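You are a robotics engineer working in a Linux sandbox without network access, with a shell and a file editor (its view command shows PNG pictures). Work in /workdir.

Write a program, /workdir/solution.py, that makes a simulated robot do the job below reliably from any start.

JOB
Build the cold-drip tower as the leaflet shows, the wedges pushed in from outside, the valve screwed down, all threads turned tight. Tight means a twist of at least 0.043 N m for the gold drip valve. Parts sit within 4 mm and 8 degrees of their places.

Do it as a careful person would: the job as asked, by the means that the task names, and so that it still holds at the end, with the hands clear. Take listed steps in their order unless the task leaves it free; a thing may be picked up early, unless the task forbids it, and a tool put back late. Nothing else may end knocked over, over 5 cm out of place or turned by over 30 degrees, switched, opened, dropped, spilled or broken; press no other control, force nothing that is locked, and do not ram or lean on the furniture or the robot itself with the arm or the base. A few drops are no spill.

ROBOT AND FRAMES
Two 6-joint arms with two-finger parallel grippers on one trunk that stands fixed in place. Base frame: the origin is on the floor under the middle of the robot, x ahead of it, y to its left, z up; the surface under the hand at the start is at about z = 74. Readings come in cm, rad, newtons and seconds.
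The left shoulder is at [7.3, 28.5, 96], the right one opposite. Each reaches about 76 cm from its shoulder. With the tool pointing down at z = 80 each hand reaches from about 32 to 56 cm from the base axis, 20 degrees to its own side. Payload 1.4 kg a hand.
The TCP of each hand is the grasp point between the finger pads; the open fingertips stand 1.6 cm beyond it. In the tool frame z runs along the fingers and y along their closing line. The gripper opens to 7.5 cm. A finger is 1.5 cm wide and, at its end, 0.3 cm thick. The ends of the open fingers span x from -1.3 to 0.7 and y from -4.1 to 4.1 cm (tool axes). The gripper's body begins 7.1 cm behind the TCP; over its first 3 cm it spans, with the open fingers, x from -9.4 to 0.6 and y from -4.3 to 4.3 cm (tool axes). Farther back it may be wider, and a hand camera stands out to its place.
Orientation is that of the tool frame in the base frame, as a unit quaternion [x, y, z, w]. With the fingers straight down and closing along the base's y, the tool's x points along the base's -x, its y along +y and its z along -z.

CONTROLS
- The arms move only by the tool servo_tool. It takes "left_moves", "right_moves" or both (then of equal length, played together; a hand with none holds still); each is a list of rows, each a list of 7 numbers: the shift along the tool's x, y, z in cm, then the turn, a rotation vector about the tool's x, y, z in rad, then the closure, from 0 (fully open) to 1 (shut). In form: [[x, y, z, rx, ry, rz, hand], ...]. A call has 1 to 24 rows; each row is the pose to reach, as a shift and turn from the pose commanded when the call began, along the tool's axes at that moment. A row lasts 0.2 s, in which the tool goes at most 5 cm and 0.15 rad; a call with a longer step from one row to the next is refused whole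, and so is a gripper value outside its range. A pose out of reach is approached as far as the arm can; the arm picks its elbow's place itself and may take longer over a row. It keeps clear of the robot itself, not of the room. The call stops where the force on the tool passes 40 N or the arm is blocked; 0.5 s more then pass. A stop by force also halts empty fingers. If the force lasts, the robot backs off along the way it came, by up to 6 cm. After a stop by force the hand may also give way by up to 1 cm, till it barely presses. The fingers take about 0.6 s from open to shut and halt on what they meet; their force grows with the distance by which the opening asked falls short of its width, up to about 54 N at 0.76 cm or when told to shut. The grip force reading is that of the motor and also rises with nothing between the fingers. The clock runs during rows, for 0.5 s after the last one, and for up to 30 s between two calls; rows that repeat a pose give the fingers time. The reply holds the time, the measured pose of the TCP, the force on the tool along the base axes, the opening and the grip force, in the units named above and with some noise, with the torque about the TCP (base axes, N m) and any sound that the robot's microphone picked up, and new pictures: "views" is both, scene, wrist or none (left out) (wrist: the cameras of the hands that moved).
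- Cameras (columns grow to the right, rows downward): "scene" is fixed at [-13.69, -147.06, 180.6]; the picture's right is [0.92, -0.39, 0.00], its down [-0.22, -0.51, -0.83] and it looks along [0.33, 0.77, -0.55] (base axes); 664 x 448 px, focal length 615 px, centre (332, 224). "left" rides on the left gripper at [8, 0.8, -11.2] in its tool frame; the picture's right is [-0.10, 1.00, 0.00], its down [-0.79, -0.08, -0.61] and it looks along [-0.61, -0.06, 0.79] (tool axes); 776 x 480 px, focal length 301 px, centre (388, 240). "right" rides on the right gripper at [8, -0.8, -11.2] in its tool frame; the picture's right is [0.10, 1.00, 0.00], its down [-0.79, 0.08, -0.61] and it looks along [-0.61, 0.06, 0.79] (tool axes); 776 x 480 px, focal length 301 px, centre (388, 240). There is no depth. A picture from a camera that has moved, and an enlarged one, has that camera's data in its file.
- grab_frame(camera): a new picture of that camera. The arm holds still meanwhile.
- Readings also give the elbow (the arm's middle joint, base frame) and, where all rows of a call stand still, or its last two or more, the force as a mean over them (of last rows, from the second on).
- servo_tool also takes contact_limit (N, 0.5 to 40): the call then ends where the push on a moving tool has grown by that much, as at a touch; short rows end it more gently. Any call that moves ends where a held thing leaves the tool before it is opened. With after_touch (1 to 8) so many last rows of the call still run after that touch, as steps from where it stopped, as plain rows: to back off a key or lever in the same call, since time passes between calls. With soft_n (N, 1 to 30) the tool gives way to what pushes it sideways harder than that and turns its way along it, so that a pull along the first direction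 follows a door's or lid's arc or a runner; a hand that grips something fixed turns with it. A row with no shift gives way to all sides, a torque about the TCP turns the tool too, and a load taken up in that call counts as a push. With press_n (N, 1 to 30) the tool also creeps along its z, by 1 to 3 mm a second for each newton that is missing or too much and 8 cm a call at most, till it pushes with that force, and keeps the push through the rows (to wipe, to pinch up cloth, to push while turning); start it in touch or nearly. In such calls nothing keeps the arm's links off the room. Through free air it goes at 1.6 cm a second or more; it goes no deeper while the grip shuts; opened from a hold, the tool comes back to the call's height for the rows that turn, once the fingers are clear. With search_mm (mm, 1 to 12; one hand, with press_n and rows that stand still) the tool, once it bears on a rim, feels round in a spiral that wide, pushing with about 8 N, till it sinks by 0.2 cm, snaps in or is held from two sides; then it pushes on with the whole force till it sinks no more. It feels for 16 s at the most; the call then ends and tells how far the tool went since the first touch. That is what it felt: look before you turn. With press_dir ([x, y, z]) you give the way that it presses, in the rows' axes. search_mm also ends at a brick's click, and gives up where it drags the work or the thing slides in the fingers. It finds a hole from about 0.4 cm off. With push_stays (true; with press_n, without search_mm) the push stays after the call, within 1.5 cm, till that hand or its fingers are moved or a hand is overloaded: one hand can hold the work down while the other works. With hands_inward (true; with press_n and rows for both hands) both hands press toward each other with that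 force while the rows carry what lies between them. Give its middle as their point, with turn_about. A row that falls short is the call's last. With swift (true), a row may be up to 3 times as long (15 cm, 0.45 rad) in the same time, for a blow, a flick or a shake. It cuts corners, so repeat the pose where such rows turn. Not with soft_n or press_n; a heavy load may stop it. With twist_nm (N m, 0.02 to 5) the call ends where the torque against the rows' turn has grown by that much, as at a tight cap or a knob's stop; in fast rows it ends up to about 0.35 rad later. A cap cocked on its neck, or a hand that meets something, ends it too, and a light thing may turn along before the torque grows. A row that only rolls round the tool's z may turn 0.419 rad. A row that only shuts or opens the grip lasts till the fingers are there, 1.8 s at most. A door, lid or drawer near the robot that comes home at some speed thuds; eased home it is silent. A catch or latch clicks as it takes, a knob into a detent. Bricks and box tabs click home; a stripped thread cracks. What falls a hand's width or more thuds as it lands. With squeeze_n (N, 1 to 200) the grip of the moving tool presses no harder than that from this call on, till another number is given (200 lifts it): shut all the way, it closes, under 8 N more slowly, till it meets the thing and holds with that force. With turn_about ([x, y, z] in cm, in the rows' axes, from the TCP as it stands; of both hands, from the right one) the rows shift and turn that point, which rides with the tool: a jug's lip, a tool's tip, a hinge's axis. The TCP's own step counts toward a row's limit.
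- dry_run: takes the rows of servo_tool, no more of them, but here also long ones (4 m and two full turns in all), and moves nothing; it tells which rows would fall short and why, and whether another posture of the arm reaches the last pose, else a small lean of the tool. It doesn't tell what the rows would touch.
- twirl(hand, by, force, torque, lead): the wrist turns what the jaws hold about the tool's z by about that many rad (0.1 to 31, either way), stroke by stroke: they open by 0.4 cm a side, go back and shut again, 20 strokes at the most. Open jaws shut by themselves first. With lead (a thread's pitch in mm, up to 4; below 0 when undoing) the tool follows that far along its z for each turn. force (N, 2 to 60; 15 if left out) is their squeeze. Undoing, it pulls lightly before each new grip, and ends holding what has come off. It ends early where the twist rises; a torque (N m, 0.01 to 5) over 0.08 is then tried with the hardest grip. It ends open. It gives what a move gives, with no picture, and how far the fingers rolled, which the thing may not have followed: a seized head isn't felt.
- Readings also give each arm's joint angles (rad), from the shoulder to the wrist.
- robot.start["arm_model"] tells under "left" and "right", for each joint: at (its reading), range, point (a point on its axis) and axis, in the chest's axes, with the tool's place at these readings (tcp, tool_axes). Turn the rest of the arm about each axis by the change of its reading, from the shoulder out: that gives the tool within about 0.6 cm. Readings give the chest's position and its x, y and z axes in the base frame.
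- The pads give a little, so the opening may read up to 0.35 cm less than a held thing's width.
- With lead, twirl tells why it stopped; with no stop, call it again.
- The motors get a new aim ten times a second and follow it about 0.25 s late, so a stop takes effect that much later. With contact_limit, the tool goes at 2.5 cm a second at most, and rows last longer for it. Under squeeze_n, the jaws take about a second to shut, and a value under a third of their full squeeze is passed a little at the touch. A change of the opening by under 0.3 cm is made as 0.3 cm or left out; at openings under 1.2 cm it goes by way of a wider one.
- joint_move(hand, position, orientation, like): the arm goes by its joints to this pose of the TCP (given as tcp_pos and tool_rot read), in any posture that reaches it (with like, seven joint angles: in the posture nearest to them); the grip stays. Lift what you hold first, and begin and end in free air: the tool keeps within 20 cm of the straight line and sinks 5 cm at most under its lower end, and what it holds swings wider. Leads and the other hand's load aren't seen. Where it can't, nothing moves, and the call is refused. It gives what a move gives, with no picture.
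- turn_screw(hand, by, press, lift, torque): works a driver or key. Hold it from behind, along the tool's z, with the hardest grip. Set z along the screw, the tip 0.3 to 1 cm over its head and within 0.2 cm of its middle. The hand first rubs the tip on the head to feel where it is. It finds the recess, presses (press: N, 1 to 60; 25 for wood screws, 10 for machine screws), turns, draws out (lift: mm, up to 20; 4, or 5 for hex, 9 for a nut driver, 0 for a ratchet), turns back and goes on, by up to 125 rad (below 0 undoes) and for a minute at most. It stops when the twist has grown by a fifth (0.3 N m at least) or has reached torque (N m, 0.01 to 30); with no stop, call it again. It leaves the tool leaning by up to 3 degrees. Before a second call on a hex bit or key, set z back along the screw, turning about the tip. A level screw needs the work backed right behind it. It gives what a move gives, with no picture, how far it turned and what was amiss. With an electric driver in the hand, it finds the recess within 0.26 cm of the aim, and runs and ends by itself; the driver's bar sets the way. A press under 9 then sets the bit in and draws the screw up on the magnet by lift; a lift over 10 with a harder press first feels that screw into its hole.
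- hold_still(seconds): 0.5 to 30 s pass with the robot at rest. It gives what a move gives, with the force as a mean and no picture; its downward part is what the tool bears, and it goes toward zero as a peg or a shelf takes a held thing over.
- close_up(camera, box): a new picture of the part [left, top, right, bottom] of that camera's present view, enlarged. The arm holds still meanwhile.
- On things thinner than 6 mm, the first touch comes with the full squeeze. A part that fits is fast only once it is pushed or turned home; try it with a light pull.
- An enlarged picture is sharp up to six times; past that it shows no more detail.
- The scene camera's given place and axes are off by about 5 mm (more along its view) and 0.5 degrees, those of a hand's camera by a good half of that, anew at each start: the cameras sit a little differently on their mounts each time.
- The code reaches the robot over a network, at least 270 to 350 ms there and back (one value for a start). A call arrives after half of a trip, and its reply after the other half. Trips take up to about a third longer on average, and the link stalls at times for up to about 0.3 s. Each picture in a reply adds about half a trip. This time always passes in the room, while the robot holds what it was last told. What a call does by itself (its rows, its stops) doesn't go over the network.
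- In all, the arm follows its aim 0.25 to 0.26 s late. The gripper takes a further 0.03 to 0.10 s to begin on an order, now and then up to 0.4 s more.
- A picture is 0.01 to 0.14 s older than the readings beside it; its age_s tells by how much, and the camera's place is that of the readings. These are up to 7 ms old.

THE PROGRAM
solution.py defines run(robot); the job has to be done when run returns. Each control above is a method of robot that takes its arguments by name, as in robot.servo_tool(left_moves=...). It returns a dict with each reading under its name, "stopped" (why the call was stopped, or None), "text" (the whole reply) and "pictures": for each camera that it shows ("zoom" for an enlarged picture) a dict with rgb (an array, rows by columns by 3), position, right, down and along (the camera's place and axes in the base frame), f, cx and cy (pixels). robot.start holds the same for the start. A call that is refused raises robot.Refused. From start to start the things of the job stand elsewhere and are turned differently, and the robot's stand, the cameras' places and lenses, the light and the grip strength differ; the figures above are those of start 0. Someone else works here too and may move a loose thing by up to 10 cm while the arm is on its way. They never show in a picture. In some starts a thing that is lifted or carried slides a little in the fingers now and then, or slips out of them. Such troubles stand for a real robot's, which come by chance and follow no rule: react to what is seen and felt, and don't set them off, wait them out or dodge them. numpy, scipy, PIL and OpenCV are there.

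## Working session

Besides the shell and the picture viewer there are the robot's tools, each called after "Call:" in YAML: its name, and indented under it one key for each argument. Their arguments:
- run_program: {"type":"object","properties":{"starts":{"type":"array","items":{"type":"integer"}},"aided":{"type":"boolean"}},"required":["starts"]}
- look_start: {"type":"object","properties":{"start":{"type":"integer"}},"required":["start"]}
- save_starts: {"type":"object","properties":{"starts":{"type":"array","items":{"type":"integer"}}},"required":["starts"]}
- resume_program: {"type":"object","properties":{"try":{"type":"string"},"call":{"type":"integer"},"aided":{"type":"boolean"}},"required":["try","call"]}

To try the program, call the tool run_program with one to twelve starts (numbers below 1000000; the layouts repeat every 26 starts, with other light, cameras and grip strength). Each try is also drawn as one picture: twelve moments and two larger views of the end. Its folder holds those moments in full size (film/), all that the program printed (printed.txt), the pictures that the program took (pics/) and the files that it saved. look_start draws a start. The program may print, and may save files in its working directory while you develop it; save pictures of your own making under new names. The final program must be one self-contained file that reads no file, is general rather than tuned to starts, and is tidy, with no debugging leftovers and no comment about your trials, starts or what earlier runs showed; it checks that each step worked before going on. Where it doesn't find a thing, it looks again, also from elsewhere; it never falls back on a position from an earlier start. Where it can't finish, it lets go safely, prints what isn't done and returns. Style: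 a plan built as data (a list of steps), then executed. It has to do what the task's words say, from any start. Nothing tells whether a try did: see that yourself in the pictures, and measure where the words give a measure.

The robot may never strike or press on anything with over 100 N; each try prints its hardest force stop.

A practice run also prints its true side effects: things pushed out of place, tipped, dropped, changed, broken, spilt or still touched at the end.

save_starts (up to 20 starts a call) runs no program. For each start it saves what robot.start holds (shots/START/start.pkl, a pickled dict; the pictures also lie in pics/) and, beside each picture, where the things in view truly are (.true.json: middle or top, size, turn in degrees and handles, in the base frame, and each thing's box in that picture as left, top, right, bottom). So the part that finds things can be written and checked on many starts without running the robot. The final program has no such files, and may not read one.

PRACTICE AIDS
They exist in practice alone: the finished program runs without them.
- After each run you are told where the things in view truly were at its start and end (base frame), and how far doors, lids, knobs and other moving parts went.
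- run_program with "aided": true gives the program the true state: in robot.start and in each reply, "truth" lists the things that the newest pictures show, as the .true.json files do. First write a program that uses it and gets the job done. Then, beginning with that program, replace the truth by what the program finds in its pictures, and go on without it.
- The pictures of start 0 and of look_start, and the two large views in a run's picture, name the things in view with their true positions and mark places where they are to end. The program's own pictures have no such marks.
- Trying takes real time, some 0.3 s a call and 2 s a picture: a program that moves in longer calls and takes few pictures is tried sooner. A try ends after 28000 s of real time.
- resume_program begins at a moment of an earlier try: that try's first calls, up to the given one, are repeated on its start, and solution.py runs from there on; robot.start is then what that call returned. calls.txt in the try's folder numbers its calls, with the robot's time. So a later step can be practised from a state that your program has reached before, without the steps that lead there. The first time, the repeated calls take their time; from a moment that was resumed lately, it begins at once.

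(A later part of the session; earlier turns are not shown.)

```bash
cd /workdir && cat src/65_handling.py
```

```text
# ---------------------------------------------------------------- picking and placing

def obstacles(world, *without):
    return {thing: thing.pose for thing in world.things if thing not in without}


def clear_of(arm, space, tool, directions, least=0.0):
    """The nearest pose that is well clear of everything, by the roomiest straight way from a tool pose along one of some directions."""
    distances, best = np.arange(0, 16.1, 1.0), (-np.inf, tool)
    for rank, direction in enumerate(directions):
        tools = np.array([shifted(tool, distance * direction) for distance in distances])
        joints = arm.solve(tools)
        margin, room = arm.margin(joints), space.clearance(np.nan_to_num(joints))
        fine = np.cumprod((margin > min(0.02, margin[0] - 0.01)) & (room > min(room[0], 0.6) - 0.2))
        risk = np.cumsum(0.5 * np.exp(-np.maximum(room, 0) / 0.45) * (distances > 0))
        merit = np.minimum(room, 2.5) - risk - 0.02 * distances - 0.3 * np.maximum(least - distances, 0) - 0.25 * min(rank, 2)
        merit -= 99 * (1 - fine) + 2 * (room < 1)
        best = max(best, (merit.max(), tools[merit.argmax()]), key=lambda option: option[0])
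    return best[1]


def back_away(arm, least=0.0):
    """Draws a hand, with what it holds, straight back from what is near it."""
    for directions, distance in (([Z] if arm.held else [-arm.pose[:3, 2]], least), ([Z, -arm.pose[:3, 2], *level_ways(arm.pose)], 0)):
        goal = clear_of(arm, space_for(arm), arm.pose, directions, distance)
        if np.linalg.norm(difference(goal, arm.pose)) > 0.5:
            arm.glide(goal, 5.0, free=False)


def take_bearings(arm, besides=()):
    """Makes sure of where a hand is by the things that its camera sees; gives that view."""
    view = arm.world.picture(arm.camera)
    if not arm.world.landmarks(view, besides=besides):
        arm.tool.unsettle(0.015)
        arm.world.landmarks(view, besides=besides)
    return view


def sight(world, camera, thing):
    """Finds a thing near its believed place; a loose thing that is not there is forgotten."""
    for eye in (camera, world.scene):
        view = world.picture(eye, thing.surroundings())
        seen, loose = world.follow(view, thing, (1.5, 4, 9)), thing not in world.placed.values()
        if seen is not None:
            break
    if not seen or loose and world.misread(view, thing):
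        if loose:
            world.forget(thing)
        raise Trouble(f'the {thing.kind} is not where it was')


def find_tower(world):
    """Makes sure that the tower stands where it is believed to."""
    base = world.placed['base']
    before, cameras = base.pose, [world.left.camera, world.right.camera, world.scene]
    if not any(world.follow(world.picture(camera, base.surroundings(8)), base, (1, 5, 25)) for camera in cameras):
        raise Trouble('the tower is not to be seen')
    if np.linalg.norm(difference(base.pose, before) * (1, 1, 1, 10, 10, 10)) > 1:
        raise Trouble('the tower has moved')


def roll_call(world, view, part):
    """Makes sure that the things around a part are where they were; one that was moved may now be in the hand's way."""
    views, base = [view], world.placed.get('base')
    for thing in world.things:
        missed_in_vain = np.linalg.norm(thing.middle - world.last_seen.get(thing.kind, 0)) < 1.5
        if thing is part or thing.parent or thing.kind in ('leaflet', 'rest') or missed_in_vain or not thing.certain:
            continue
        if np.linalg.norm((thing.middle - part.middle)[:2]) < 38:
            best = max(world.evidence(view, thing) for view in views)
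            if best < 0.48 and not any(view.shows(view.project(thing.corners)[0]).all() for view in views[1:]):
                views.append(world.picture(world.scene, thing.surroundings(), 3.0))
                best = max(best, world.evidence(views[-1], thing))
            if 0 <= best < 0.42 and thing is base:
                find_tower(world)
            elif 0 <= best < 0.42:
                world.forget(thing)
                raise Trouble(f'the {thing.kind} has been moved')


def steer(arm, frame, goal, look, weights, tries, free=True):
    """Moves an arm until a frame that rides on it is at a goal, and looks after each move; tells whether it got there."""
    for _ in range(tries):
        error = difference(goal(), frame.pose)
        if np.abs(weights @ error).max() > 5 and np.linalg.norm(error * (1, 1, 1, 10, 10, 10)) > 0.7:
            arm.glide(goal() @ inverse(frame.pose) @ arm.pose, 3.0, free)
        else:
            arm.trim(error, frame.pose[:3, 3], weights, free)
        look()
        if np.abs(weights @ difference(goal(), frame.pose)).max() < 1:
            return True
    return False


def tolerances(across, along, lean, yaw, way=Z):
    """Weights that bring an error of a pose below one where it is within these bounds."""
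    return block_diag(np.eye(3) / across + np.outer(way, way) * (1 / along - 1 / across), np.diag([1 / lean, 1 / lean, 1 / yaw]))


def reach_for(arm, thing, grasp, opening):
    """Brings the open fingers around a thing."""
    world, tool = arm.world, thing.pose @ grasp.tool
    make_room(arm, arm.solve(tool))
    arm.grip(opening)
    travel(arm, arm.solve(clear_of(arm, space_for(arm), tool, [-tool[:3, 2]], least=8.0)))
    roll_call(world, take_bearings(arm, [thing]), thing)
    sight(world, arm.camera, thing)
    for distance, across, tries, most in ((STANDOFF, 0.5, 1, 2.0), (2.2, 0.25, 3, 0.55), (0.0, 0.16, 4, 0.5)):
        if distance < np.linalg.norm(difference(thing.pose @ grasp.tool, arm.pose)[:3]) - 1 or not distance:
            steer(arm, arm.tool, lambda: backed(thing.pose @ grasp.tool, distance), lambda: sight(world, arm.camera, thing),
                  tolerances(across, across, 0.03, 0.03), tries)
            if np.linalg.norm(difference(backed(thing.pose @ grasp.tool, distance), arm.pose)[:3]) > most:
                raise Trouble(f'the fingers do not get to the {thing.kind}')


def close_on(arm, thing, grasp, squeeze):
    arm.grip(0.0, squeeze)
    if abs(arm.opening + 0.1 - grasp.width) > 0.5:
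        arm.grip(opening_for(grasp))
        thing.loosen(doubt(0.5, 0.05))
        raise Trouble(f'the fingers missed the {thing.kind}')


def pick(thing, move):
    """Takes a thing and lifts it clear."""
    arm, grasp = move.arm, move.grasp
    thing.local = thing.local @ move.turn
    reach_for(arm, thing, grasp, opening_for(grasp))
    close_on(arm, thing, grasp, SQUEEZES.get(thing.kind, 25))
    thing.attach(arm.tool)
    thing.local = shifted(thing.local, -(thing.local @ grasp.tool)[1, 3] * Y)
    thing.loosen(doubt(0.1, 0.02, yaw=0.35 if grasp.rough else 0.02, pivot=arm.pose[:3, 3] - thing.pose[:3, 3]))
    arm.held, arm.hold = thing, grasp
    arm.glide(shifted(arm.pose, 3 * Z), 3.0, free=False)
    back_away(arm)
    see_held(arm)


def may_have_slid(arm):
    arm.held.loosen(doubt(0.025, 0.004, pivot=arm.pose[:3, 3] - arm.held.pose[:3, 3]))


def see_held(arm):
    """Measures how a thing sits in the fingers."""
    may_have_slid(arm)
    arm.world.follow(arm.world.picture(arm.camera, arm.held.corners), arm.held)


def vantages(arm, focus):
    """Postures, and their camera poses, from which a point shows clear of the fingers."""
    joints = np.random.default_rng(1).uniform((-1.9, -0.8, -1.0, -2.6, -1.3, -1.9), (1.9, 1.6, 1.35, -0.2, 1.3, 1.9), (30000, 6))
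    joints[0] = arm.joints
    cameras = arm.tool.outer @ chain(joints)[:, 6] @ arm.camera.local
    rays = focus - cameras[:, :3, 3]
    right, down, ahead = (rays[:, None] @ cameras[:, :3, :3])[:, 0].T
    distance = np.linalg.norm(rays, axis=1)
    dip = -rays[:, 2] / distance
    usable = (distance > 17) & (distance < 48) & (dip > 0.14) & (dip < 0.75) & (np.abs(right) < ahead - 6) & (down > 5 - 0.78 * ahead)
    usable &= (down < -0.15 * ahead - 3) | (down < 0.1 * ahead) & (np.abs(right) > 0.35 * ahead + 5)
    return joints[usable], cameras[usable]


def promise(view, shape, where, foci):
    """The information about a shape's pose, about the middle of some points, that close pictures of these would give."""
    points, tangents, length = view.edges(shape, where, gap=2.0, most=120)
    near = cdist(carry(where, points), foci).min(1) < 6
    if near.sum() < 4:
        return np.zeros((6, 6))
    slope = view.normals(shape, where, points[near], tangents[near])[2]
    slope[:, 3:6] += cross(where[:3, 3] - foci.mean(0), slope[:, :3])
    blur = 0.15 + 0.025 * view.focal / np.linalg.norm(foci.mean(0) - view.camera[:3, 3])
    return size_aside(slope.T @ slope * min(length / len(points), 25 / near.sum()) / blur ** 2)


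def watch_from_aside(arm, foci, part, entry, supports, postures):
    """Takes an arm's camera to where it best measures a part, at an entry pose, against its supports.

    The other arm is going to pass the postures.  Tells whether there is such a place."""
    world, busy, focus = arm.world, arm.world.other(arm), foci.mean(0)
    joints, cameras = vantages(arm, focus)
    centres, radii = busy.balls(postures[-1])
    ray = unit(focus - carry(busy.tool.outer @ chain(postures[-1])[0, 6], busy.camera.local[:3, 3]))
    rays = focus - cameras[:, :3, 3]
    merits = (np.linalg.norm(cross(ray, unit(rays) * (1, 1, 0)), axis=1) + 0.5) / np.sqrt(np.linalg.norm(rays, axis=1))
    merits *= np.exp(-0.06 * np.abs(joints - arm.joints).sum(1)) * (space_for(arm).clearance(joints, 4.0) > 3.5)
    known = np.linalg.inv(9 * part.doubt_from(supports[0], part.pose[:3, 3]) + doubt(0.1, 0.01))
    poses, options = {**obstacles(world), part: entry}, []
    for i in itertools.islice((i for i in np.argsort(-merits) if merits[i] and apart(arm, joints[i], busy, postures) > 7), 50):
        view = View(arm.camera.lens, cameras[i])
        view.balls, promises = np.column_stack([centres[0], np.maximum(radii, 0.3)]), []
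        for thing in (part, *supports):
            view.solids = [(other.shape, where) for other, where in poses.items() if other is not thing]
            promises.append(promise(view, thing.shape, poses[thing], foci))
        own, place = promises[0], sum(promises[1:]) + np.linalg.inv(doubt(0.3, 0.006))
        left = np.diag(np.linalg.inv(known + own @ np.linalg.solve(own + place, place)))
        options.append((left @ (1, 1, 0.5, 9, 9, 9 * (not part.shape.round)) / np.sqrt(merits[i]), i))
    for _, i in sorted(options)[:3]:
        try:
            travel(arm, joints[i])
            return True
        except Blocked:
            continue
    return False


class Seating:
    """Steers a part, which an arm holds, into a seat."""

    def __init__(self, arm, thing, seat):
        self.arm, self.seat, self.world, self.thing = arm, seat, arm.world, thing
        self.supports = [self.world.placed[name] for name in seat.on]
        self.cameras, self.offset, self.mouth = [arm.camera], np.zeros(3), seat.gates[0][0]

    def goal(self, out, lift=0.0):
        return shifted(seat_pose(self.seat, self.world.poses(), out), self.offset + lift * Z)

    def way(self):
        return self.goal(0)[:3, :3] @ self.seat.way

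    def out(self):
        """How far the part still is from home."""
        return (self.thing.pose[:3, 3] - self.goal(0)[:3, 3]) @ self.way()

    def aside(self):
        """How far the part is from the line along which it is to go home."""
        return np.linalg.norm(cross(self.thing.pose[:3, 3] - self.goal(0)[:3, 3], self.way()))

    def tool_at(self, out, lift=0.0):
        return self.goal(out, lift) @ inverse(self.thing.local)

    def foci(self, out):
        """Where the part, some way out, meets each of its supports."""
        if self.seat.on == UPRIGHTS:
            return np.array([carry(support.pose @ self.seat.local, out * Z) for support in self.supports])
        return self.goal(out)[None, :3, 3]

    def look(self):
        """Measures the part and its supports in close views from each camera; tells whether the part was seen."""
        if self.arm.held:
            may_have_slid(self.arm)
        for support in self.supports:
            support.jostle()
        mouths = self.foci(min(self.out(), self.mouth))
        offset = self.thing.pose[:3, 3] + 1.5 * self.way() - mouths.mean(0)
        reach = np.vstack([np.eye(3), -np.eye(3)]) * (4.5 if self.supports else self.thing.shape.radius + 3)
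        supports_seen, part_seen = [], []
        for camera, mouth in itertools.product(self.cameras, mouths):
            view = self.world.picture(camera, np.vstack([mouth + reach, mouth + offset + reach]))
            supports_seen += [self.world.follow(view, support, (1,) if support.shape.clear else (1, 3)) for support in self.supports]
            steadied = self.arm.held and camera is not self.arm.camera and part_seen[0]
            part_seen.append(self.world.follow(view, self.thing, (1, 3) if steadied else (1, 3, 7)))
        if False in supports_seen and True not in supports_seen:
            find_tower(self.world)
        return True in part_seen

    def call_observer(self, observer, entry, postures):
        """Has a free hand's camera look on while the other arm passes some postures."""
        if watch_from_aside(observer, self.foci(self.mouth), self.thing, entry, self.supports, postures):
            take_bearings(observer, [self.thing])
            self.cameras += [observer.camera] * (observer.camera not in self.cameras)

    def approach(self):
        """Carries the part to near the seat's mouth, where both hands' cameras see it."""
        arm, world, seat, thing = self.arm, self.world, self.seat, self.thing
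        hold = arm.hold._replace(tool=inverse(thing.local))
        costs = giving_costs(arm, seat, world.poses(), obstacles(world, thing), [hold])[0]
        if costs.min() > 2 * TOO_COSTLY:
            raise Awkward(f'the {thing.kind} cannot go into its place as it is held')
        thing.local = thing.local @ inverse(turns_of(thing.kind)[costs.argmin()])
        hover = self.tool_at(self.mouth + 0.5, HOVER)
        start = clear_of(arm, Space(arm, obstacles(world, thing), load=load_of(arm)), hover, [Z, self.way(), -hover[:3, 2], *level_ways(hover)])
        postures = arm.solve(np.array([start, backed(self.tool_at(seat.short), STANDOFF), self.tool_at(seat.short), self.tool_at(self.mouth)]))
        postures = postures[np.isfinite(postures).all(1)]
        make_room(arm, postures)
        travel(arm, arm.solve(start))
        see_held(arm)
        roll_call(world, take_bearings(arm, [thing]), thing)
        self.look()
        if seat.on:
            self.call_observer(world.other(arm), self.goal(self.mouth + 0.3), postures)
            self.look()

    def weights(self, across, along):
        shape = self.thing.shape
        reach = max(shape.high[0], 2.5)
        lean = np.clip(across / max(reach, shape.high[2] / 2), 0.015, 0.05)
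        return tolerances(across, along, lean, 0.2 if shape.round else max(across / reach, 0.01), self.way())

    def go(self, out, across, along, tries, free, lift=0.0):
        return steer(self.arm, self.thing, lambda: self.goal(out, lift), self.look, self.weights(across, along), tries, free)

    def drop_through(self, gate, across, end, free):
        """Passes an upright gate by the shoulder alone, from a start on the slanted line along which that moves the part."""
        arm = self.arm
        slant = jacobian(arm.tool.outer @ arm.tool.frames, self.thing.pose[:3, 3])[:, 1]
        weights = self.weights(across, 0.2)
        weights[:, 2] += weights @ (np.eye(6)[2] - slant / slant[2])
        steer(arm, self.thing, lambda: nudged(self.goal(gate), 0.4 * slant / slant[2]), self.look, weights, 8, free)
        for beyond in (0.0, 0.0, 0.4):
            if not beyond or self.out() < gate - 0.07:
                arm.jog(np.eye(6)[1] * (end - beyond - self.out()) / slant[2], free=False)
                self.look()
            if self.out() < end + 0.25:
                return True
        return False

    def slide_through(self, gate, across, end, free):
        """Passes a level gate along the shelf that leads to it."""
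        self.go(gate + 0.4, 0.2, 0.25, 3, free, lift=0.45)
        self.go(gate + 0.3, across, 0.2, 6, free=False)
        return self.advance(end, across)

    def advance(self, out, across):
        """Goes on along the way, past guides that may touch; tells whether the part came along."""
        for stage in np.linspace(self.out(), out, 2 + int(abs(self.out() - out) / 3))[1:]:
            for _ in range(3):
                if self.out() > stage + 0.2:
                    self.go(stage, across, 0.1, 1, free=False)
        return self.out() < out + 0.28 and self.aside() < 0.8

    def enter(self):
        """Lines the part up at each gate and moves it through; where it sticks, it draws back and tries a little aside."""
        gates, way = self.seat.gates, self.way()
        through = self.drop_through if way[2] > 0.9 else self.slide_through
        self.go(self.mouth + 0.5, 0.3, 0.4, 3, free=True, lift=HOVER)
        for (gate, across), end in zip(gates, [later + 0.4 for later, _ in gates[1:]] + [self.seat.short + 0.02]):
            for attempt in range(8):
                spread = min(across + 0.06, 0.16) * np.sqrt(max(attempt - 1, 0))
                self.offset = spread * turn(way * attempt * 2.4) @ unit(cross(way, np.ones(3)))
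                passed = through(gate, across, max(gate - 0.4, end), gate == self.mouth and not attempt) and self.advance(end, 0.15)
                if passed or not self.supports and self.out() < 0.8:
                    break
            else:
                raise Trouble(f'the {self.thing.kind} does not go into its place')
        self.offset = np.zeros(3)

    def look_from_aside(self):
        """Takes one hand's camera, and if need be the other's, to where it sees the part; tells whether one did."""
        for arm in (self.arm, self.world.other(self.arm)):
            self.call_observer(arm, self.thing.pose, self.world.other(arm).joints[None])
            if self.look():
                return True
        return False

    def check(self, short):
        """Makes sure that the part, once let go, sits in its seat or no more than some way short of it."""
        world, thing = self.world, self.thing
        if not (self.look() or self.supports and self.look_from_aside()):
            if thing not in world.placed.values():
                world.forget(thing)
            raise Trouble(f'the {thing.kind} is not to be seen in its place')
        error = difference(self.goal(np.clip(self.out(), 0, short)), thing.pose)
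        astray = abs(error[:3] @ self.way()) > 0.32 or self.aside() > (0.7 if self.mouth > 2 else 0.35)
        if self.supports and astray or np.linalg.norm(error[3:5]) > 6 * DEG:
            raise Trouble(f'the {thing.kind} does not sit in its place')
        if len(self.supports) == 1 and not short:
            thing.slot = self.seat.local if thing.kind == 'upright' else None
            firmness = np.linalg.inv(doubt(0.08, 0.01, rise=0.02, yaw=1.0 if thing.shape.round else 0.02))
            slope = thing.slope(thing.pose[:3, 3]) - self.supports[0].slope(thing.pose[:3, 3])
            world.belief.update(slope, firmness, firmness @ error)


def let_go(arm, onto=None):
    thing, arm.held = arm.held, None
    arm.grip(opening_for(arm.hold, letting_go=True))
    thing.attach(onto)
    thing.loosen(doubt(0.12, 0.02))


def place(arm, seat):
    """Puts what an arm holds into a seat and draws the hand back."""
    world, thing, seating = arm.world, arm.held, Seating(arm, arm.held, seat)
    seating.approach()
    seating.enter()
    let_go(arm, world.placed['base'] if seat.on else None)
    back_away(arm)
    seating.check(1.4 * seat.short)
    if seat.on:
        world.placed[seat.name] = thing
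```

```bash
cd /workdir && sed -n 1,130p src/45_arm.py
```

```text
# ---------------------------------------------------------------- an arm

FULL_OPENING = 7.5
WEIGHTS = {'base': 2.6, 'upright': 0.65, 'carafe': 0.6, 'short shelf': 0.5, 'long shelf': 0.55, 'brewing glass': 0.45, 'blue glass': 0.5}
FINGER_BACK = np.array([(0.65, 0.276, 1.6), (0.65, 0.759, -1.125), (0.65, 2.3, -4.8), (0.65, 2.3, -7.0)])
FINGER_PAD = np.array([(0.65, 0, 1.6), (-0.42, 0, 1.6), (-1.44, 0, 0.58), (-4.54, 0, -4.35)])


def both_fingers(points, opening):
    """Points of the finger on the tool's +y side, given from its pad, and their twins on the other."""
    points = np.array(points, float)
    points[..., 1] += opening / 2
    twins = points.copy()
    twins[..., 1] *= -1
    return np.concatenate([points, twins])


def balls(radius, xs, ys, zs):
    return [(x, y, z, radius) for x in xs for y in ys for z in zs]


def finger_balls():
    """Balls that fill a finger; those of the tip, which is steered by sight, may come closer to things."""
    result = []
    for z in (1.38, 0.7, 0.0, -0.8, -1.7, -2.7, -3.9, -5.9):
        radius = max(np.interp(-z, -FINGER_BACK[:, 2], FINGER_BACK[:, 1]) / 2, 0.22)
        far = np.interp(-z, (-1.6, -0.6, 3.8, 5.1), (-0.45, -1.5, -5.5, -9.9))
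        spared = np.interp(z, (-1.5, 0.7), (0, 0.4))
        result += balls(radius - spared, np.linspace(far + radius, 0.65 - radius, 2 + int(-far / (1 + radius))), [radius], [z])
    return np.array(result + balls(1.5, np.linspace(-8.4, -2.4, 4), [1.5], [-5.9]))


FINGER_BALLS = finger_balls()
PALM_BALLS = np.array(balls(1.2, np.linspace(-8.5, -0.5, 5), np.linspace(-3.6, 3.6, 5), [-7.4])
                      + balls(3.1, [-4.4], [0], np.linspace(-10.5, -18.5, 5)) + balls(1.5, [-8.3], [0], [-9.5])
                      + balls(0.7, np.linspace(-1, 6.5, 8), [0], [-12.3])
                      + balls(2.0, [8.4], [0], [-12.0]))
LINK_BALLS = {1: np.array(balls(4.2, [0], [0], np.linspace(0, 26.4, 6))),
              2: np.array(balls(3.8, np.linspace(4, 24.5, 6), [0], [6.0])),
              3: np.array(balls(3.6, [0], [0], [-3.0]) + balls(2.2, [4.8], [0], [-3.4]) + balls(2.0, [5.2, 8.1], [-1.2, 1.2], [-8.6, -6.1]))}


class Tool(Node):
    """The tool's frame.  The true joint angles differ from the read ones by an offset, by sag under the hand's weight,
    by play on the side the motor pulls to, and by a slack and a drift that fade over small and over large moves."""
    MEANS = np.array([[0] * 6, [0, 0, 0, 1e-3, 0, 0], [2.7e-3, 1e-3, 1e-3, 1e-3, 2.5e-3, 2.5e-3], [0] * 6, [0] * 6], float)
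    DEVIATIONS = np.array([[0.02, 0.03, 0.03, 0.06, 0.04, 0.06], [1e-6, 3e-4, 3e-4, 8e-4, 1e-3, 1e-3], [1e-3] * 6,
                           [1.5e-3, 1.5e-3, 1.5e-3, 2.5e-3, 2.5e-3, 2.5e-3], [1.5e-3] * 6])

    def __init__(self, belief, shoulder, reading):
        super().__init__(belief, shoulder, None, np.diag(self.DEVIATIONS.ravel() ** 2))
        self.errors, self.reading = self.MEANS.copy(), reading
        self.read(reading, np.zeros(6))

    @staticmethod
    def levers(joints, point=(-3.5, 0, -9.0)):
        """The lever about each joint of a weight at a point of the tool (the hand's own if left out), for rows of joint angles."""
        frames = chain(joints)
        arms = (frames[:, 6] @ (*point, 1))[:, None, :3] - frames[:, :6, :3, 3]
        return -cross(frames[:, range(6), :3, AXES].swapaxes(0, 1), arms)[..., 2]

    def read(self, reading, lag):
        moves = np.abs(reading - self.reading)
        kept = np.exp([-moves / 0.03 - 0.003, np.full(6, -moves.sum() / 1.5)])
        fading = slice(self.part.stop - 12, self.part.stop)
        slope = np.eye(len(self.belief.covariance))[fading] * kept.reshape(12, 1)
        self.belief.replace(fading, slope, np.diag(((1 - kept ** 2) * self.DEVIATIONS[3:] ** 2).ravel()))
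        self.errors[3:] *= kept
        self.reading, self.side = reading, np.tanh(lag / 0.004)
        self.causes = np.array([np.ones(6), self.levers(reading)[0], -self.side, np.ones(6), np.ones(6)])
        self.correct(np.zeros(30))

    def unsettle(self, angle):
        """Allows for more drift in the joints than usual."""
        drift = slice(self.part.stop - 6, self.part.stop)
        self.belief.covariance[drift, drift] += angle ** 2 * np.eye(6)

    def correct(self, step):
        self.errors += step.reshape(5, 6)
        self.joints = self.reading + (self.errors * self.causes).sum(0)
        self.frames = chain(self.joints)[0]
        self.local = self.frames[6]

    def own_slope(self, point):
        return np.tile(jacobian(self.outer @ self.frames, point), 5) * self.causes.ravel()

    def readings_for(self, joints):
        """What the motors will read at these true joint angles, play aside."""
        return joints - self.errors[0] - self.errors[1] * self.levers(joints) - self.errors[4]


class Arm:
    """One arm with its hand and camera.  It is steered by joint angles, with friction made up for."""
    ROW_TIME, MOST_ROWS = 0.2, 24
    SCATTER = 0.002
    DRAG = np.array([(-6, -3, -9, -11.5, -12.5, -12), (6, -4, 3, 11.5, 12.5, 12)]) * 1e-3
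    DRAG_PER_LEVER = np.array([0, 0.55, 0.35, 0.4, 0.5, 0]) * 1e-3
    STIFFNESS = np.array([8000, 8000, 8000, 1000, 1000, 1000])

    def __init__(self, world, side, start):
        self.world, self.side = world, side
        self.outward = 1 if side == 'left' else -1
        belief, reading = world.belief, read_joints(start, side)
        shoulder = Node(belief, None, pose((6, 30 * self.outward, 96)), np.diag(np.array([1.5, 0.6, 0.5, 0.01, 0.02, 0.005]) ** 2))
        self.nominal_shoulder = shoulder.pose
        self.tool = Tool(belief, shoulder, reading)
        self.nominal_mount = inverse(shoulder.pose @ chain(reading)[0, 6]) @ camera_pose(start['pictures'][side])
        self.camera = Camera(side, start['pictures'][side], belief, self.tool, self.nominal_mount, doubt(0.35, 0.004))
        self.aim, self.opening, self.closure = reading, start[side + '_width'], 0.0
        self.drag, self.snags = self.DRAG.copy(), []
        self.held, self.hold, self.push, self.twist = None, None, 0.0, 0.0

    @property
    def pose(self):
        return self.tool.pose

    @property
    def joints(self):
        return self.tool.joints

    def friction(self, reading):
        """How far each joint trails its aim on the way down and on the way up, with what the hand holds or pushes down."""
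        band = self.drag + np.outer((-1, 1), self.DRAG_PER_LEVER * np.abs(Tool.levers(reading)[0]))
        if self.held:
            band -= WEIGHTS.get(self.held.kind, 0.2) * Tool.levers(reading, carry(self.held.local, self.held.shape.middle)) / self.STIFFNESS
        return band + self.push * Tool.levers(reading, PAD) / self.STIFFNESS

    def resting_aim(self):
```

```bash
cd /workdir && cat tmp/rp.py; cat exp/h.py; grep -nE "TROUBLE|STEP|!!" runs/035_start8/log.txt | cut -c1-150 | head -50
```

```text
"""rp.py: passive replay of a recorded step with the present vision code.  replay(run, n0, n1, seat name)"""
exec(open('/workdir/tmp/ov.py').read().split("if __name__")[0])
np.set_printoptions(suppress=True,linewidth=200)
_R={}
def replay(run,n0,n1,name,show=lambda *a:None):
    d=glob.glob('/workdir/runs/*'+run)[0]
    if d not in _R: _R.clear();views_of(d);_R[d]=records(d)
    w=load_world(glob.glob(d+'/w_%04d_*'%n0)[0]);seat=next(s for s in SEATS if s.name==name) if not isinstance(SEATS,dict) else SEATS[name]
    cams={'left':w.left.camera,'right':w.right.camera,'scene':w.scene};held=None;part=None;done=set();sup=[w.placed[k] for k in seat.on]
    for r in _R[d]:
        if r[1]<=n0 or r[0]=='truth': continue
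        if r[1]>n1: break
        if r[0]=='call':
            for a,aim in zip(w.arms,r[5]): a.aim=aim;a.read(r[4])
            if r[3].get('squeeze_n'):
                arm=min(w.arms,key=lambda a:min(np.linalg.norm(a.pose[:3,3]-t.middle) for t in w.all(seat.kind)));part=min(w.all(seat.kind),key=lambda t:t.shape.distance(carry(inverse(t.pose),arm.pose[None,:3,3])).min())
                part.attach(arm.tool);g=inverse(part.local)
                if not part.shape.round and seat.kind!='carafe' and abs(part.local[1,3])<0.5: part.local=shifted(part.local,-part.local[1,3]*Y)
                part.loosen(doubt(0.1,0.02,pivot=arm.pose[:3,3]-part.pose[:3,3]));arm.held=held=part;w0=arm.opening;L0=part.local
            elif held and arm.opening>w0+0.5:
                arm.held=held=None;part.attach(w.placed['base']);part.loosen(doubt(0.12,0.02))
        if r[0]=='view':
            p,im=pic_of(d,r[1]);view=w.view(cams[r[2]],{**p,'rgb':im});view.n=r[1]
            if held and r[2]==arm.side:
                may_have_slid(arm)
                for s in sup: s.jostle()
        if r[0]=='obs':
            C=w.all(r[2])
            if not C: continue
            t=min(C,key=lambda t:np.linalg.norm(t.middle-carry(r[5],t.shape.middle)))
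            if (r[1],id(t)) in done: continue
            done.add((r[1],id(t)));ok=w.follow(view,t,(1,3,7) if t.kind==seat.kind else (1,3) if t in sup else (1,))
            if t is part:
                G=[seat_pose(seat,w.poses(),0)];rel=inverse(G[0])@t.pose
                show(r[1],view,ok,w,part,rel,inverse(L0)@part.local if held else None)
    return w
_f=World.fit
def _fit(w,*a,**k):
    r=_f(w,*a,**k);w.last=r[0];return r
World.fit=_fit
def show(n,view,ok,w,part,rel,slid):
    b=inverse(w.placed['base'].pose)@part.pose
    print(n,view.source.name[0],ok,'%d'%(100*w.last.support),(b[:3,3]).round(2),(b[:2,2]*1e3).round(),'%.0f'%(((yaw_of(b)+np.pi/2)%np.pi-np.pi/2)*1e3),'' if slid is None else (turn_of(slid[:3,:3])*1e3).round())
if __name__=='__main__':
    replay(sys.argv[1],int(sys.argv[2]),int(sys.argv[3]),sys.argv[4],show)


# ---- development harness
import pickle,os,time,glob,io,traceback
class _P(pickle.Pickler):
    def persistent_id(s,o):
        if isinstance(o,type) and globals().get(o.__name__) is o: return ('c',o.__name__)
        if isinstance(o,Shape):
            for k,v in SHAPES.items():
                if v is o: return ('s',k)
        if o is _S.get('robot'): return ('r','')
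class _U(pickle.Unpickler):
    def persistent_load(s,p): return globals()[p[1]] if p[0]=='c' else SHAPES[p[1]] if p[0]=='s' else _S.get('robot')
_S={'robot':object(),'n':0,'t':0.0,'truth':{}}
def load_world(f):
    w=_U(open(f,'rb')).load()
    for a in w.arms:
        a.__dict__.pop('friction',None)
        if not hasattr(a,'drag'): a.drag=Arm.DRAG.copy()
        a.push=0.0;a.snags=[]
        t=a.tool
        if len(t.errors)<len(Tool.MEANS):
            k=t.part.stop;C=np.insert(np.insert(w.belief.covariance,[k]*6,0,0),[k]*6,0,1);C[k:k+6,k:k+6]=np.diag(Tool.DEVIATIONS[4]**2);w.belief.covariance=C
            for n in w.belief.nodes: n.part=slice(n.part.start+6*(n.part.start>=k),n.part.stop+6*(n.part.stop>=k))
            t.errors=np.vstack([t.errors,np.zeros(6)]);t.causes=np.vstack([t.causes,np.ones(6)])
    w.random=np.random.default_rng(0)
    for t in w.things:
        t.__dict__.setdefault('certain',True);t.__dict__.setdefault('credit',1.0);t.__dict__.setdefault('slot',next((SEATS[k].local for k in UPRIGHTS if getattr(w,"placed",{}).get(k) is t),None))
    if getattr(w,'area',None) is None and len(w.things)>8: w.area=np.percentile(np.vstack([carry(t.pose,t.shape.hull)[:,:2] for t in w.things if t.kind!='leaflet']),(0,100),axis=0)
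    return w
def note(*a):
    if 'log' in _S: print('%4d %6.1f'%(_S['n'],_S['t']),*[np.round(x,2) if isinstance(x,(np.ndarray,float)) else x for x in a],file=_S['log'],flush=True)
def snapshot(world,tag):
    world.call('hold_still',seconds=0.5);_P(open('w_%04d_%s_%.1f.pkl'%(_S['n'],tag.replace(' ','-'),_S['t']),'wb')).dump(world);note('SNAP',tag,'cpu %.0f'%time.process_time())
def _wrap(owner,name):
    def deco(f):
        old=globals()[name] if owner is None else getattr(owner,name);new=lambda *a,**k:f(old,*a,**k)
        if owner is None: globals()[name]=new
        else: setattr(owner,name,new)
    return deco
@_wrap(World,'call')
def _(old,w,control,**k):
    _S['n']+=1;r=old(w,control,**k);_S['t']=r.get('time',_S['t']);_S['reply']=r if 'left_force' in r else _S.get('reply')
    if 'obs' in _S and 'left_force' in r: pickle.dump(('call',_S['n'],control,{x:y for x,y in k.items() if 'moves' not in x},{x:y for x,y in r.items() if x not in('pictures','text','truth')},[a.aim for a in w.arms],[a.pose for a in w.arms]),_S['obs'])
    if r.get('stopped') or r.get('sound'): note('!!',control,r.get('stopped'),r.get('sound'))
    if r.get('truth') and r.get('pictures'): _S['T']=r['truth']['things'] if isinstance(r['truth'],dict) and 'things' in r['truth'] else r['truth']
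    if 'obs' in _S and r.get('truth') and r.get('pictures'): pickle.dump(('truth',_S['n'],r['truth']),_S['obs'])
    return r
@_wrap(World,'view')
def _(old,w,camera,picture):
    v=old(w,camera,picture);v.n=_S['n']
    if 'obs' in _S: pickle.dump(('view',v.n,camera.name,cv2.imencode('.png',v.mask)[1],v.balls.astype(np.float32)),_S['obs'])
    return v
@_wrap(World,'fit')
def _(old,w,view,shape,where,cov,ignored=None):
    r=old(w,view,shape,where,cov,ignored);_S['fit']=r[0];_S['cov']=cov;return r
@_wrap(World,'observe')
def _(old,w,view,thing,*a,**k):
    b=thing.pose;cam=view.source.pose;sol=[(t.kind,t.pose.astype(np.float32)) for t in w.things if t is not thing];r=old(w,view,thing,*a,**k);f=_S['fit']
    if 'obs' in _S: pickle.dump(('obs',view.n,thing.kind,None if r is None else bool(r>=a[1]),cam,b,tuple(f),_S['cov'],sol),_S['obs']);_S['obs'].flush()
    return r
@_wrap(Trouble,'__init__')
def _(old,e,*a):
    old(e,*a);note('TROUBLE',*a)
@_wrap(None,'carry_out')
def _(old,w,step):
    def act(*a):
        try: step.action(*a)
        except Trouble: raise
        except Exception: note('ERROR',traceback.format_exc()[-900:]);raise
    note('STEP',step.name);r=old(w,step._replace(action=act))
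    w.dev_done=getattr(w,'dev_done',[])+[step.name]*bool(r);snapshot(w,step.name);return r
def run(robot,_run=run,_World=World):
    global PLAN
    _S.update(robot=robot,log=open('log.txt','w'),obs=open('obs.pkl','wb'),t=robot.start['time']);np.set_printoptions(suppress=True,linewidth=200)
    if 'ONLY' in globals(): PLAN=[s for i,s in enumerate(PLAN) if i in ONLY]
    if robot.start['time']>0:
        F=glob.glob(os.getcwd()+'/../*_start%s/w_*.pkl'%os.getcwd().split('_start')[1].split('_')[0]);F=[f for f in F if abs(float(f[:-4].split('_')[-1])-robot.start['time'])<0.3 and ('FROM' not in globals() or FROM in f)]
        f=sorted(F)[-1];w=load_world(f);_S['n']=int(os.path.basename(f)[2:6]);note('RESUME',f)
        for a in w.arms: a.read(robot.start)
        PLAN=[s for s in PLAN if s.name not in w.dev_done]
        World.__new__=lambda cls,*a:w;World.__init__=lambda *a:None
    try: _run(robot)
    except Exception:
        note(traceback.format_exc());print("EXC")
@_wrap(None,'steer')
def _(old,arm,frame,goal,look,tol,tries,free=True):
    def look2():
        look();e=difference(goal(),frame.pose);r=_S.get('reply') or {}
        note('  steer',arm.side[0],getattr(frame,'kind','tool'),'z%.2f'%(frame.pose[2,3]-74),np.round(e[:3]*10,1),np.round(e[3:]*1000).astype(int),'x%.1f'%np.abs(tol@e).max(),'F',r.get(arm.side+'_force'),'w',arm.opening,_S.pop('seen',''))
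    return old(arm,frame,goal,look2,tol,tries,free)
@_wrap(World,'observe')
def _(old,w,view,thing,*a,**k):
    r=old(w,view,thing,*a,**k);_S['seen']=(_S.get('seen','')+' %s:%s%s'%(view.source.name[0],thing.kind[:3],'-' if r is None else '%d%s'%(_S['fit'].support*100,'' if r>=a[1] else '!')))[-70:];return r
@_wrap(None,'pick')
def _(old,thing,move):
    note('PICK',thing.kind,move.arm.side,'cost',move.cost,'tilt %.0f'%(np.arccos(-move.grasp.tool[2,2])/DEG),thing.middle);old(thing,move);note('  held',difference(thing.local,inverse(move.grasp.tool))*[10,10,10,1e3,1e3,1e3],'w',move.arm.opening)
@_wrap(Seating,'approach')
def _(old,s):
    note('PLACE',s.seat.name);old(s);note('  cams',[c.pose[:3,3].round().tolist() for c in s.cameras])
@_wrap(Seating,'check')
def _(old,s,short):
    try: old(s,short)
    finally: note('  check',np.round(difference(s.goal(0),s.thing.pose)*[10,10,10,1e3,1e3,1e3],1),_S.pop('seen','')[-30:])
@_wrap(Seating,'drop_through')
def _(old,s,gate,*a):
    r=old(s,gate,*a);note('  DROP',s.seat.kind,r,'gate',gate,'out',s.out(),np.round(difference(s.goal(s.out()),s.thing.pose)[:2]*10,1),_S.pop('seen','')[-40:]);return r
@_wrap(Arm,'circle')
def _(old,a,c,angle,*b,**k):
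    p=a.pose;angle=old(a,c,angle,*b,**k);r=_S['reply'];w=a.world;e=difference(a.pose,about(c,Z*angle)@p)
    T={t['name'].split()[-1]:(t['yaw'],t['centre'][2]) for t in _S.get('T',[]) if t['name'] in('gold drip valve','tall blue water glass','round walnut lid')}
    note('  circle %.0f'%(angle/DEG),(e[:3]*10).round(1),(e[3:]*1000).round(),'F',r[a.side+'_force'],r[a.side+'_torque'],'w',a.opening,'out %.3f'%((inverse(w.placed['lid'].pose)@w.placed['valve'].pose)[2,3]+5.18),T if angle<0 else '');return angle
@_wrap(None,'drag')
def _(old,thing,arm,tool,shift):
    note('DRAG',thing.kind,arm.side,thing.middle,'tool z',tool[:3,2],'shift',shift);old(thing,arm,tool,shift);note('  dragged to',thing.middle,yaw_of(thing.pose)/DEG)
@_wrap(World,'search_with')
def _(old,w,camera):
    old(w,camera);note('  searched',camera.name,camera.pose[:3,3].round(),'missing',w.missing(),'unsure',[(t.kind,t.middle[:2].round().tolist()) for t in w.things if not t.certain] if len(w.missing())<7 else '')
1:   0    0.0 STEP look over the table
13: 114  137.8 STEP draw in what is out of reach
15: 115  139.2 STEP choose the site
17: 116  170.7 STEP set the base
54: 221  346.8 STEP first upright
74: 286  438.2 STEP second upright
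90: 343  517.5 STEP dish
92: 354  538.0 TROUBLE the dish is not where it was
101: 404  605.3 TROUBLE the brewing glass has been moved
114: 478  695.9 STEP carafe
128: 520  758.7 STEP collar
145: 576  845.7 STEP short shelf
188: 756 1073.3 STEP brewing glass
202: 802 1151.4 STEP basket
228: 878 1258.0 STEP spreader
242: 924 1334.9 STEP long shelf
287:1172 1598.8 TROUBLE the long shelf does not go into its place
312:1313 1737.2 STEP first wedge
329:1368 1827.2 STEP press the first wedge home
336:1391 1870.0 STEP second wedge
358:1460 1980.2 STEP press the second wedge home
365:1480 2019.4 STEP blue glass
383:1532 2103.4 STEP lid
397:1576 2175.0 STEP valve
415:1633 2268.2 STEP screw the valve down
460:1770 2555.2 STEP see to the first wedge
462:1775 2565.9 STEP see to the second wedge
469:1798 2609.0 STEP clear the left hand
471:1801 2618.5 STEP clear the right hand
```

```bash
cd /workdir && sed -n 242,312p runs/035_start8/log.txt | cut -c1-200
```

```text
 924 1334.9 STEP long shelf
 924 1334.9 PICK long shelf left cost 0.38 tilt 45 [47.98 33.51 75.78]
 932 1349.7   steer l tool z6.68 [ 0.  -0.6 -1.2] [-3 -1  0] x0.2 F [1.1, -0.9, 2.8] w 7.35  l:res98 l:rac97 l:lon88 l:lon91
 934 1353.5   steer l tool z4.71 [-0.  -0.3 -1.4] [-1  3  0] x0.5 F [0.4, -0.7, 2.6] w 7.35  l:lon95
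 936 1356.9   steer l tool z3.00 [-0.1  0.7  0.2] [4 0 3] x0.4 F [1.2, -1.7, 2.8] w 7.35  l:lon88
 939 1362.8   held [-0.77 -0.19  0.41 -5.09 -4.99 -1.35] w 5.71
 939 1362.8 PLACE long shelf
 957 1391.1   cams [[27.0, -3.0, 105.0], [54.0, -20.0, 115.0]]
 962 1396.8   steer l long shelf z25.81 [-0.2 -1.9  0.8] [-4 -3 -1] x0.6 F [-1.2, 3.4, 0.1] w 5.71 4 l:upr- l:upr- l:lon94 r:upr76 r:upr84 r:lon84 r:upr- r:upr83 r:lon89
 967 1401.6   steer l long shelf z24.38 [ 0.7 -0.6  2.1] [ -8 -10  -5] x1.0 F [6.7, -7.8, 2.7] w 5.71 90 l:upr- l:upr- l:lon94 r:upr84 r:upr- r:lon87 r:upr- r:upr93 r:lon93
 972 1406.2   steer l long shelf z24.37 [ 0.9 -0.9  2.3] [-9 -9 -6] x1.2 F [3.7, -4.4, 1.0] w 5.71 91 l:upr- l:upr- l:lon95 r:upr83 r:upr- r:lon85 r:upr- r:upr93 r:lon92
 977 1410.7   steer l long shelf z24.64 [-0.4  0.5 -0.5] [-2 -1 -4] x0.6 F [3.7, -5.3, 0.1] w 5.71 93 l:upr- l:upr- l:lon96 r:upr79 r:upr- r:lon82 r:upr- r:upr89 r:lon92
 987 1420.1   DROP long shelf False gate 3.1 out 3.41 [-0.8  0.8] 84 r:upr- r:lon87 r:upr- r:upr90 r:lon93
 992 1424.7   steer l long shelf z24.49 [-0.2 -1.1  1. ] [-7 -5 -3] x1.3 F [6.2, -7.5, 1.8] w 5.71 93 l:upr- l:upr- l:lon93 r:upr82 r:upr- r:lon87 r:upr- r:upr91 r:lon93
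 997 1429.2   steer l long shelf z24.57 [-0.2  1.4  0.2] [ 4 -8  1] x1.5 F [0.9, 0.4, -3.0] w 5.71 92 l:upr- l:upr- l:lon95 r:upr80 r:upr- r:lon84 r:upr- r:upr92 r:lon93
1002 1433.9   steer l long shelf z24.59 [-0.8  1.6 -0. ] [ 3 -6  6] x1.8 F [1.6, -1.1, -2.4] w 5.71 91 l:upr- l:upr- l:lon95 r:upr80 r:upr- r:lon86 r:upr- r:upr96 r:lon92
1007 1438.5   steer l long shelf z24.59 [-0.2 -0.7  0. ] [-4 -5  3] x0.7 F [0.2, 1.1, -2.3] w 5.71 90 l:upr- l:upr- l:lon94 r:upr82 r:upr- r:lon86 r:upr- r:upr93 r:lon93
1012 1443.3   DROP long shelf True gate 3.1 out 2.36 [-0.1  0.3] 85 r:upr- r:lon87 r:upr- r:upr94 r:lon94
1017 1448.3   steer l long shelf z21.39 [ 0.1 -0.4 -2.9] [-3  2 -2] x2.9 F [6.3, -7.4, 1.4] w 5.71  l:upr60 l:upr66 l:lon94 r:upr74 r:upr- r:lon89 r:upr- r:upr74 r:lon95
1022 1453.1   steer l long shelf z21.44 [-0.3  0.1 -3.3] [-2  7 -4] x3.3 F [4.1, -6.9, 3.9] w 5.71 :upr40! l:upr43! l:lon80 r:upr74 r:upr- r:lon88 r:upr- r:upr77 r:lon95
1027 1457.9   steer l long shelf z21.45 [-0.4  0.2 -3.5] [-1  8 -3] x3.5 F [5.3, -7.4, 4.3] w 5.71 :upr41! l:upr54! l:lon84 r:upr74 r:upr- r:lon86 r:upr- r:upr76 r:lon95
1032 1463.5   steer l long shelf z24.44 [1.3 0.9 1.5] [-4 -7  2] x1.4 F [-1.4, -0.6, -4.2] w 5.71 89 l:upr- l:upr- l:lon94 r:upr85 r:upr- r:lon86 r:upr- r:upr93 r:lon92
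1037 1468.2   steer l long shelf z24.51 [0.6 0.1 0.8] [-7 -1 -3] x0.6 F [1.3, -1.5, -1.8] w 5.71 91 l:upr- l:upr- l:lon95 r:upr84 r:upr- r:lon84 r:upr- r:upr91 r:lon93
1042 1473.0   DROP long shelf True gate 3.1 out 2.52 [0.9 0.7] 77 r:upr- r:lon84 r:upr- r:upr68 r:lon94
1047 1478.2   steer l long shelf z21.44 [ 0.4  1.1 -3.4] [ 2  5 -4] x3.4 F [4.1, -8.3, 2.4] w 5.71 :upr45! l:upr52! l:lon73 r:upr74 r:upr- r:lon87 r:upr- r:upr75 r:lon94
1052 1482.9   steer l long shelf z21.43 [ 0.2  1.2 -3.3] [ 1  9 -1] x3.3 F [5.3, -8.6, 2.3] w 5.71 l:upr40! l:upr70 l:lon85 r:upr75 r:upr- r:lon86 r:upr- r:upr77 r:lon95
1057 1487.6   steer l long shelf z21.44 [ 0.1  1.3 -3.3] [1 9 0] x3.3 F [4.0, -8.8, 4.0] w 5.71 l:upr41! l:upr59 l:lon81 r:upr77 r:upr- r:lon87 r:upr- r:upr76 r:lon96
1062 1493.4   steer l long shelf z24.48 [-4.3  1.   1.1] [  6  -3 -33] x4.8 F [1.4, 0.5, -4.9] w 5.71  l:upr- l:lon96 r:upr19! r:upr86 r:upr- r:lon87 r:upr- r:upr91 r:lon92
1067 1498.6   steer l long shelf z24.53 [-1.6 -0.6  0.5] [  2 -10  -1] x1.8 F [4.1, -6.2, 2.0] w 5.71 89 l:upr- l:upr- l:lon95 r:upr96 r:upr- r:lon85 r:upr- r:upr92 r:lon91
1072 1503.1   steer l long shelf z24.56 [-1.1 -0.9  0.3] [-3 -7 -2] x1.2 F [3.3, -1.6, -0.7] w 5.71 90 l:upr- l:upr- l:lon95 r:upr97 r:upr- r:lon84 r:upr- r:upr91 r:lon91
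1077 1507.6   steer l long shelf z24.51 [-1.2 -0.9  0.8] [  0 -11  -1] x1.4 F [3.4, -5.4, -0.1] w 5.71 89 l:upr- l:upr- l:lon95 r:upr98 r:upr- r:lon88 r:upr- r:upr92 r:lon92
1082 1512.2   steer l long shelf z24.52 [-1.2 -0.9  0.7] [  2 -12  -1] x1.4 F [4.2, -4.0, 0.8] w 5.71 90 l:upr- l:upr- l:lon94 r:upr97 r:upr- r:lon85 r:upr- r:upr92 r:lon91
1087 1516.9   steer l long shelf z24.61 [ 0.8 -0.2 -0.2] [-7 -4 -1] x0.9 F [2.8, -1.9, -0.1] w 5.71 88 l:upr- l:upr- l:lon95 r:upr98 r:upr- r:lon86 r:upr- r:upr88 r:lon92
1097 1526.5   DROP long shelf False gate 3.1 out 3.48 [ 1.  -0.5] 98 r:upr- r:lon89 r:upr- r:upr90 r:lon92
1102 1531.3   steer l long shelf z24.62 [ 0.1 -0.4 -0.3] [ 4 -1  2] x0.5 F [-0.2, -1.9, 1.6] w 5.71 90 l:upr- l:upr- l:lon95 r:upr96 r:upr- r:lon85 r:upr- r:upr92 r:lon93
1112 1541.0   DROP long shelf False gate 3.1 out 3.29 [-0.  -0.1] 96 r:upr- r:lon83 r:upr- r:upr93 r:lon92
1117 1545.9   steer l long shelf z24.57 [-5.  -0.5  0.2] [-1 -4 -3] x5.6 F [4.5, -6.9, 0.1] w 5.71  l:upr- l:lon96 r:upr15! r:upr97 r:upr- r:lon86 r:upr- r:upr89 r:lon93
1122 1550.7   steer l long shelf z24.48 [0.4 1.4 1.1] [ 1 -7  0] x1.6 F [5.9, -6.6, 1.3] w 5.71 89 l:upr- l:upr- l:lon95 r:upr98 r:upr- r:lon83 r:upr- r:upr92 r:lon92
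1127 1555.5   steer l long shelf z24.53 [-0.2 -0.2  0.6] [-9 -3  3] x0.5 F [2.5, -1.8, -1.6] w 5.71 85 l:upr- l:upr- l:lon95 r:upr98 r:upr- r:lon85 r:upr- r:upr89 r:lon93
1137 1564.9   DROP long shelf False gate 3.1 out 3.4 [-0.  -0.2] 97 r:upr- r:lon87 r:upr- r:upr89 r:lon92
1142 1570.0   steer l long shelf z24.50 [-2.7 -2.1  0.9] [ 2 -2 -2] x2.9 F [-4.6, 8.6, -3.6] w 5.71 90 l:upr- l:upr- l:lon94 r:upr96 r:upr- r:lon87 r:upr- r:upr90 r:lon92
1147 1574.8   steer l long shelf z24.65 [ 0.5  0.8 -0.6] [ 4 -3  4] x0.9 F [0.6, 1.6, -4.4] w 5.71 92 l:upr- l:upr- l:lon93 r:upr95 r:upr- r:lon87 r:upr- r:upr92 r:lon91
1157 1584.5   DROP long shelf False gate 3.1 out 3.49 [0.3 0.9] 96 r:upr- r:lon88 r:upr- r:upr87 r:lon92
1162 1589.0   steer l long shelf z24.55 [0.5 0.6 0.5] [-4 -1  5] x0.6 F [4.5, -9.2, 3.3] w 5.71 86 l:upr- l:upr- l:lon95 r:upr96 r:upr- r:lon86 r:upr- r:upr91 r:lon93
1172 1598.8   DROP long shelf False gate 3.1 out 3.45 [0.6 0.5] 96 r:upr- r:lon85 r:upr- r:upr92 r:lon92
1172 1598.8 TROUBLE the long shelf does not go into its place
1174 1606.3 PLACE long shelf
1186 1606.3   cams [[27.0, -2.0, 105.0], [54.0, -23.0, 116.0]]
1191 1616.5   steer l long shelf z25.64 [-0.3 -1.1  0.4] [-10  -6   2] x0.4 F [1.4, -0.7, 2.2] w 5.71 87 l:upr- l:upr- l:lon94 r:upr73 r:upr- r:lon61 r:upr- r:upr73 r:lon52
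1196 1621.2   steer l long shelf z24.63 [-0.2  1.9 -2.5] [ 0  4 13] x2.2 F [5.8, -7.2, 3.1] w 5.71 85 l:upr- l:upr- l:lon96 r:upr81 r:upr- r:lon52 r:upr- r:upr87 r:lon54
1201 1625.8   steer l long shelf z24.53 [ 7.6  0.  -1.5] [-3 15  2] x8.3 F [5.7, -8.3, 4.4] w 5.71  l:upr- l:lon94 r:upr85 r:upr- r:lon53 r:upr- r:upr84 r:lon48! r:lon93
1206 1630.6   steer l long shelf z24.43 [ 5.8  3.3 -0.6] [ -5  -3 -18] x6.4 F [-6.7, 7.2, -4.5] w 5.71  l:upr- l:lon96 r:upr13! r:upr98 r:upr- r:lon85 r:upr- r:upr88 r:lon91
1211 1635.9   steer l long shelf z24.38 [-3.2  1.6  0.2] [ 0 -1 16] x3.5 F [3.8, -7.7, 1.7] w 5.71  l:upr- l:lon96 r:upr96 r:upr- r:lon83 r:upr- r:upr32! r:upr97 r:lon92
1216 1640.6   steer l long shelf z24.37 [-4.7  0.1  0.4] [14  0  1] x5.2 F [3.3, -6.1, 0.8] w 5.71 86 l:upr- l:upr- l:lon95 r:upr98 r:upr- r:lon82 r:upr- r:upr96 r:lon90
1221 1645.3   steer l long shelf z24.40 [-2.8 -0.3  0.2] [ 1  3 -1] x3.1 F [4.3, -4.3, 0.2] w 5.71 87 l:upr- l:upr- l:lon96 r:upr98 r:upr- r:lon84 r:upr- r:upr93 r:lon91
1226 1650.0   steer l long shelf z24.30 [-1.3 -0.9  1.3] [ 7 -9 -6] x1.3 F [3.8, -4.7, 0.1] w 5.71 4 l:upr- l:upr- l:lon95 r:upr100 r:upr- r:lon84 r:upr- r:upr93 r:lon91
1231 1654.6   steer l long shelf z24.37 [ 1.2 -0.5  0.6] [-6 -4  2] x1.4 F [4.2, -3.9, 1.4] w 5.71 86 l:upr- l:upr- l:lon95 r:upr98 r:upr- r:lon85 r:upr- r:upr92 r:lon92
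1241 1664.2   DROP long shelf False gate 3.1 out 3.44 [ 1.4 -0.5] 00 r:upr- r:lon83 r:upr- r:upr93 r:lon92
1246 1668.8   steer l long shelf z24.40 [ 0.7 -0.8  0.3] [-6 -2 -1] x0.9 F [-2.2, 4.0, -0.9] w 5.71 86 l:upr- l:upr- l:lon94 r:upr98 r:upr- r:lon85 r:upr- r:upr92 r:lon92
1256 1678.2   DROP long shelf False gate 3.1 out 3.48 [ 0.  -0.1] 97 r:upr- r:lon85 r:upr- r:upr94 r:lon92
1261 1682.8   steer l long shelf z24.46 [-0.7  0.3 -0.2] [-8  3 -2] x0.7 F [0.9, 0.3, 1.7] w 5.71 85 l:upr- l:upr- l:lon95 r:upr96 r:upr- r:lon83 r:upr- r:upr91 r:lon91
1271 1692.3   DROP long shelf False gate 3.1 out 3.5 [-0.6  0.5] 98 r:upr- r:lon84 r:upr- r:upr92 r:lon91
1276 1697.1   steer l long shelf z24.31 [-0.7 -0.2  1.4] [ 8 -8 -4] x0.7 F [5.7, -7.6, 1.9] w 5.71 86 l:upr- l:upr- l:lon95 r:upr97 r:upr- r:lon82 r:upr- r:upr93 r:lon92
1286 1706.9   DROP long shelf False gate 3.1 out 3.37 [-0.8  0.2] 98 r:upr- r:lon83 r:upr- r:upr95 r:lon91
1291 1711.7   steer l long shelf z24.23 [0.1 0.4 2.3] [-5 -4  4] x1.1 F [-4.2, 8.0, -5.1] w 5.71 85 l:upr- l:upr- l:lon96 r:upr94 r:upr- r:lon84 r:upr- r:upr91 r:lon93
1296 1716.3   steer l long shelf z24.31 [-0.9  0.2  1.5] [-5  1  0] x0.9 F [1.4, 1.2, -4.8] w 5.71 87 l:upr- l:upr- l:lon95 r:upr93 r:upr- r:lon84 r:upr- r:upr91 r:lon93
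1301 1721.1   DROP long shelf True gate 3.1 out 2.52 [-0.5  2.2] 83 r:upr- r:lon82 r:upr- r:upr95 r:lon94
1306 1726.2   steer l long shelf z21.06 [ 0.9 -0.2 -0.2] [8 8 3] x0.6 F [5.2, -8.8, 1.7] w 5.71 :upr22! l:upr21! l:lon81 r:upr68 r:upr- r:lon85 r:upr- r:upr94 r:lon94
1312 1733.3   check [-0.1 -0.3  1.7  3.7  0.3 -1. ] r:lon95 r:upr- r:upr90 r:lon95
1313 1737.2 SNAP long shelf cpu 188
1313 1737.2 STEP first wedge
```

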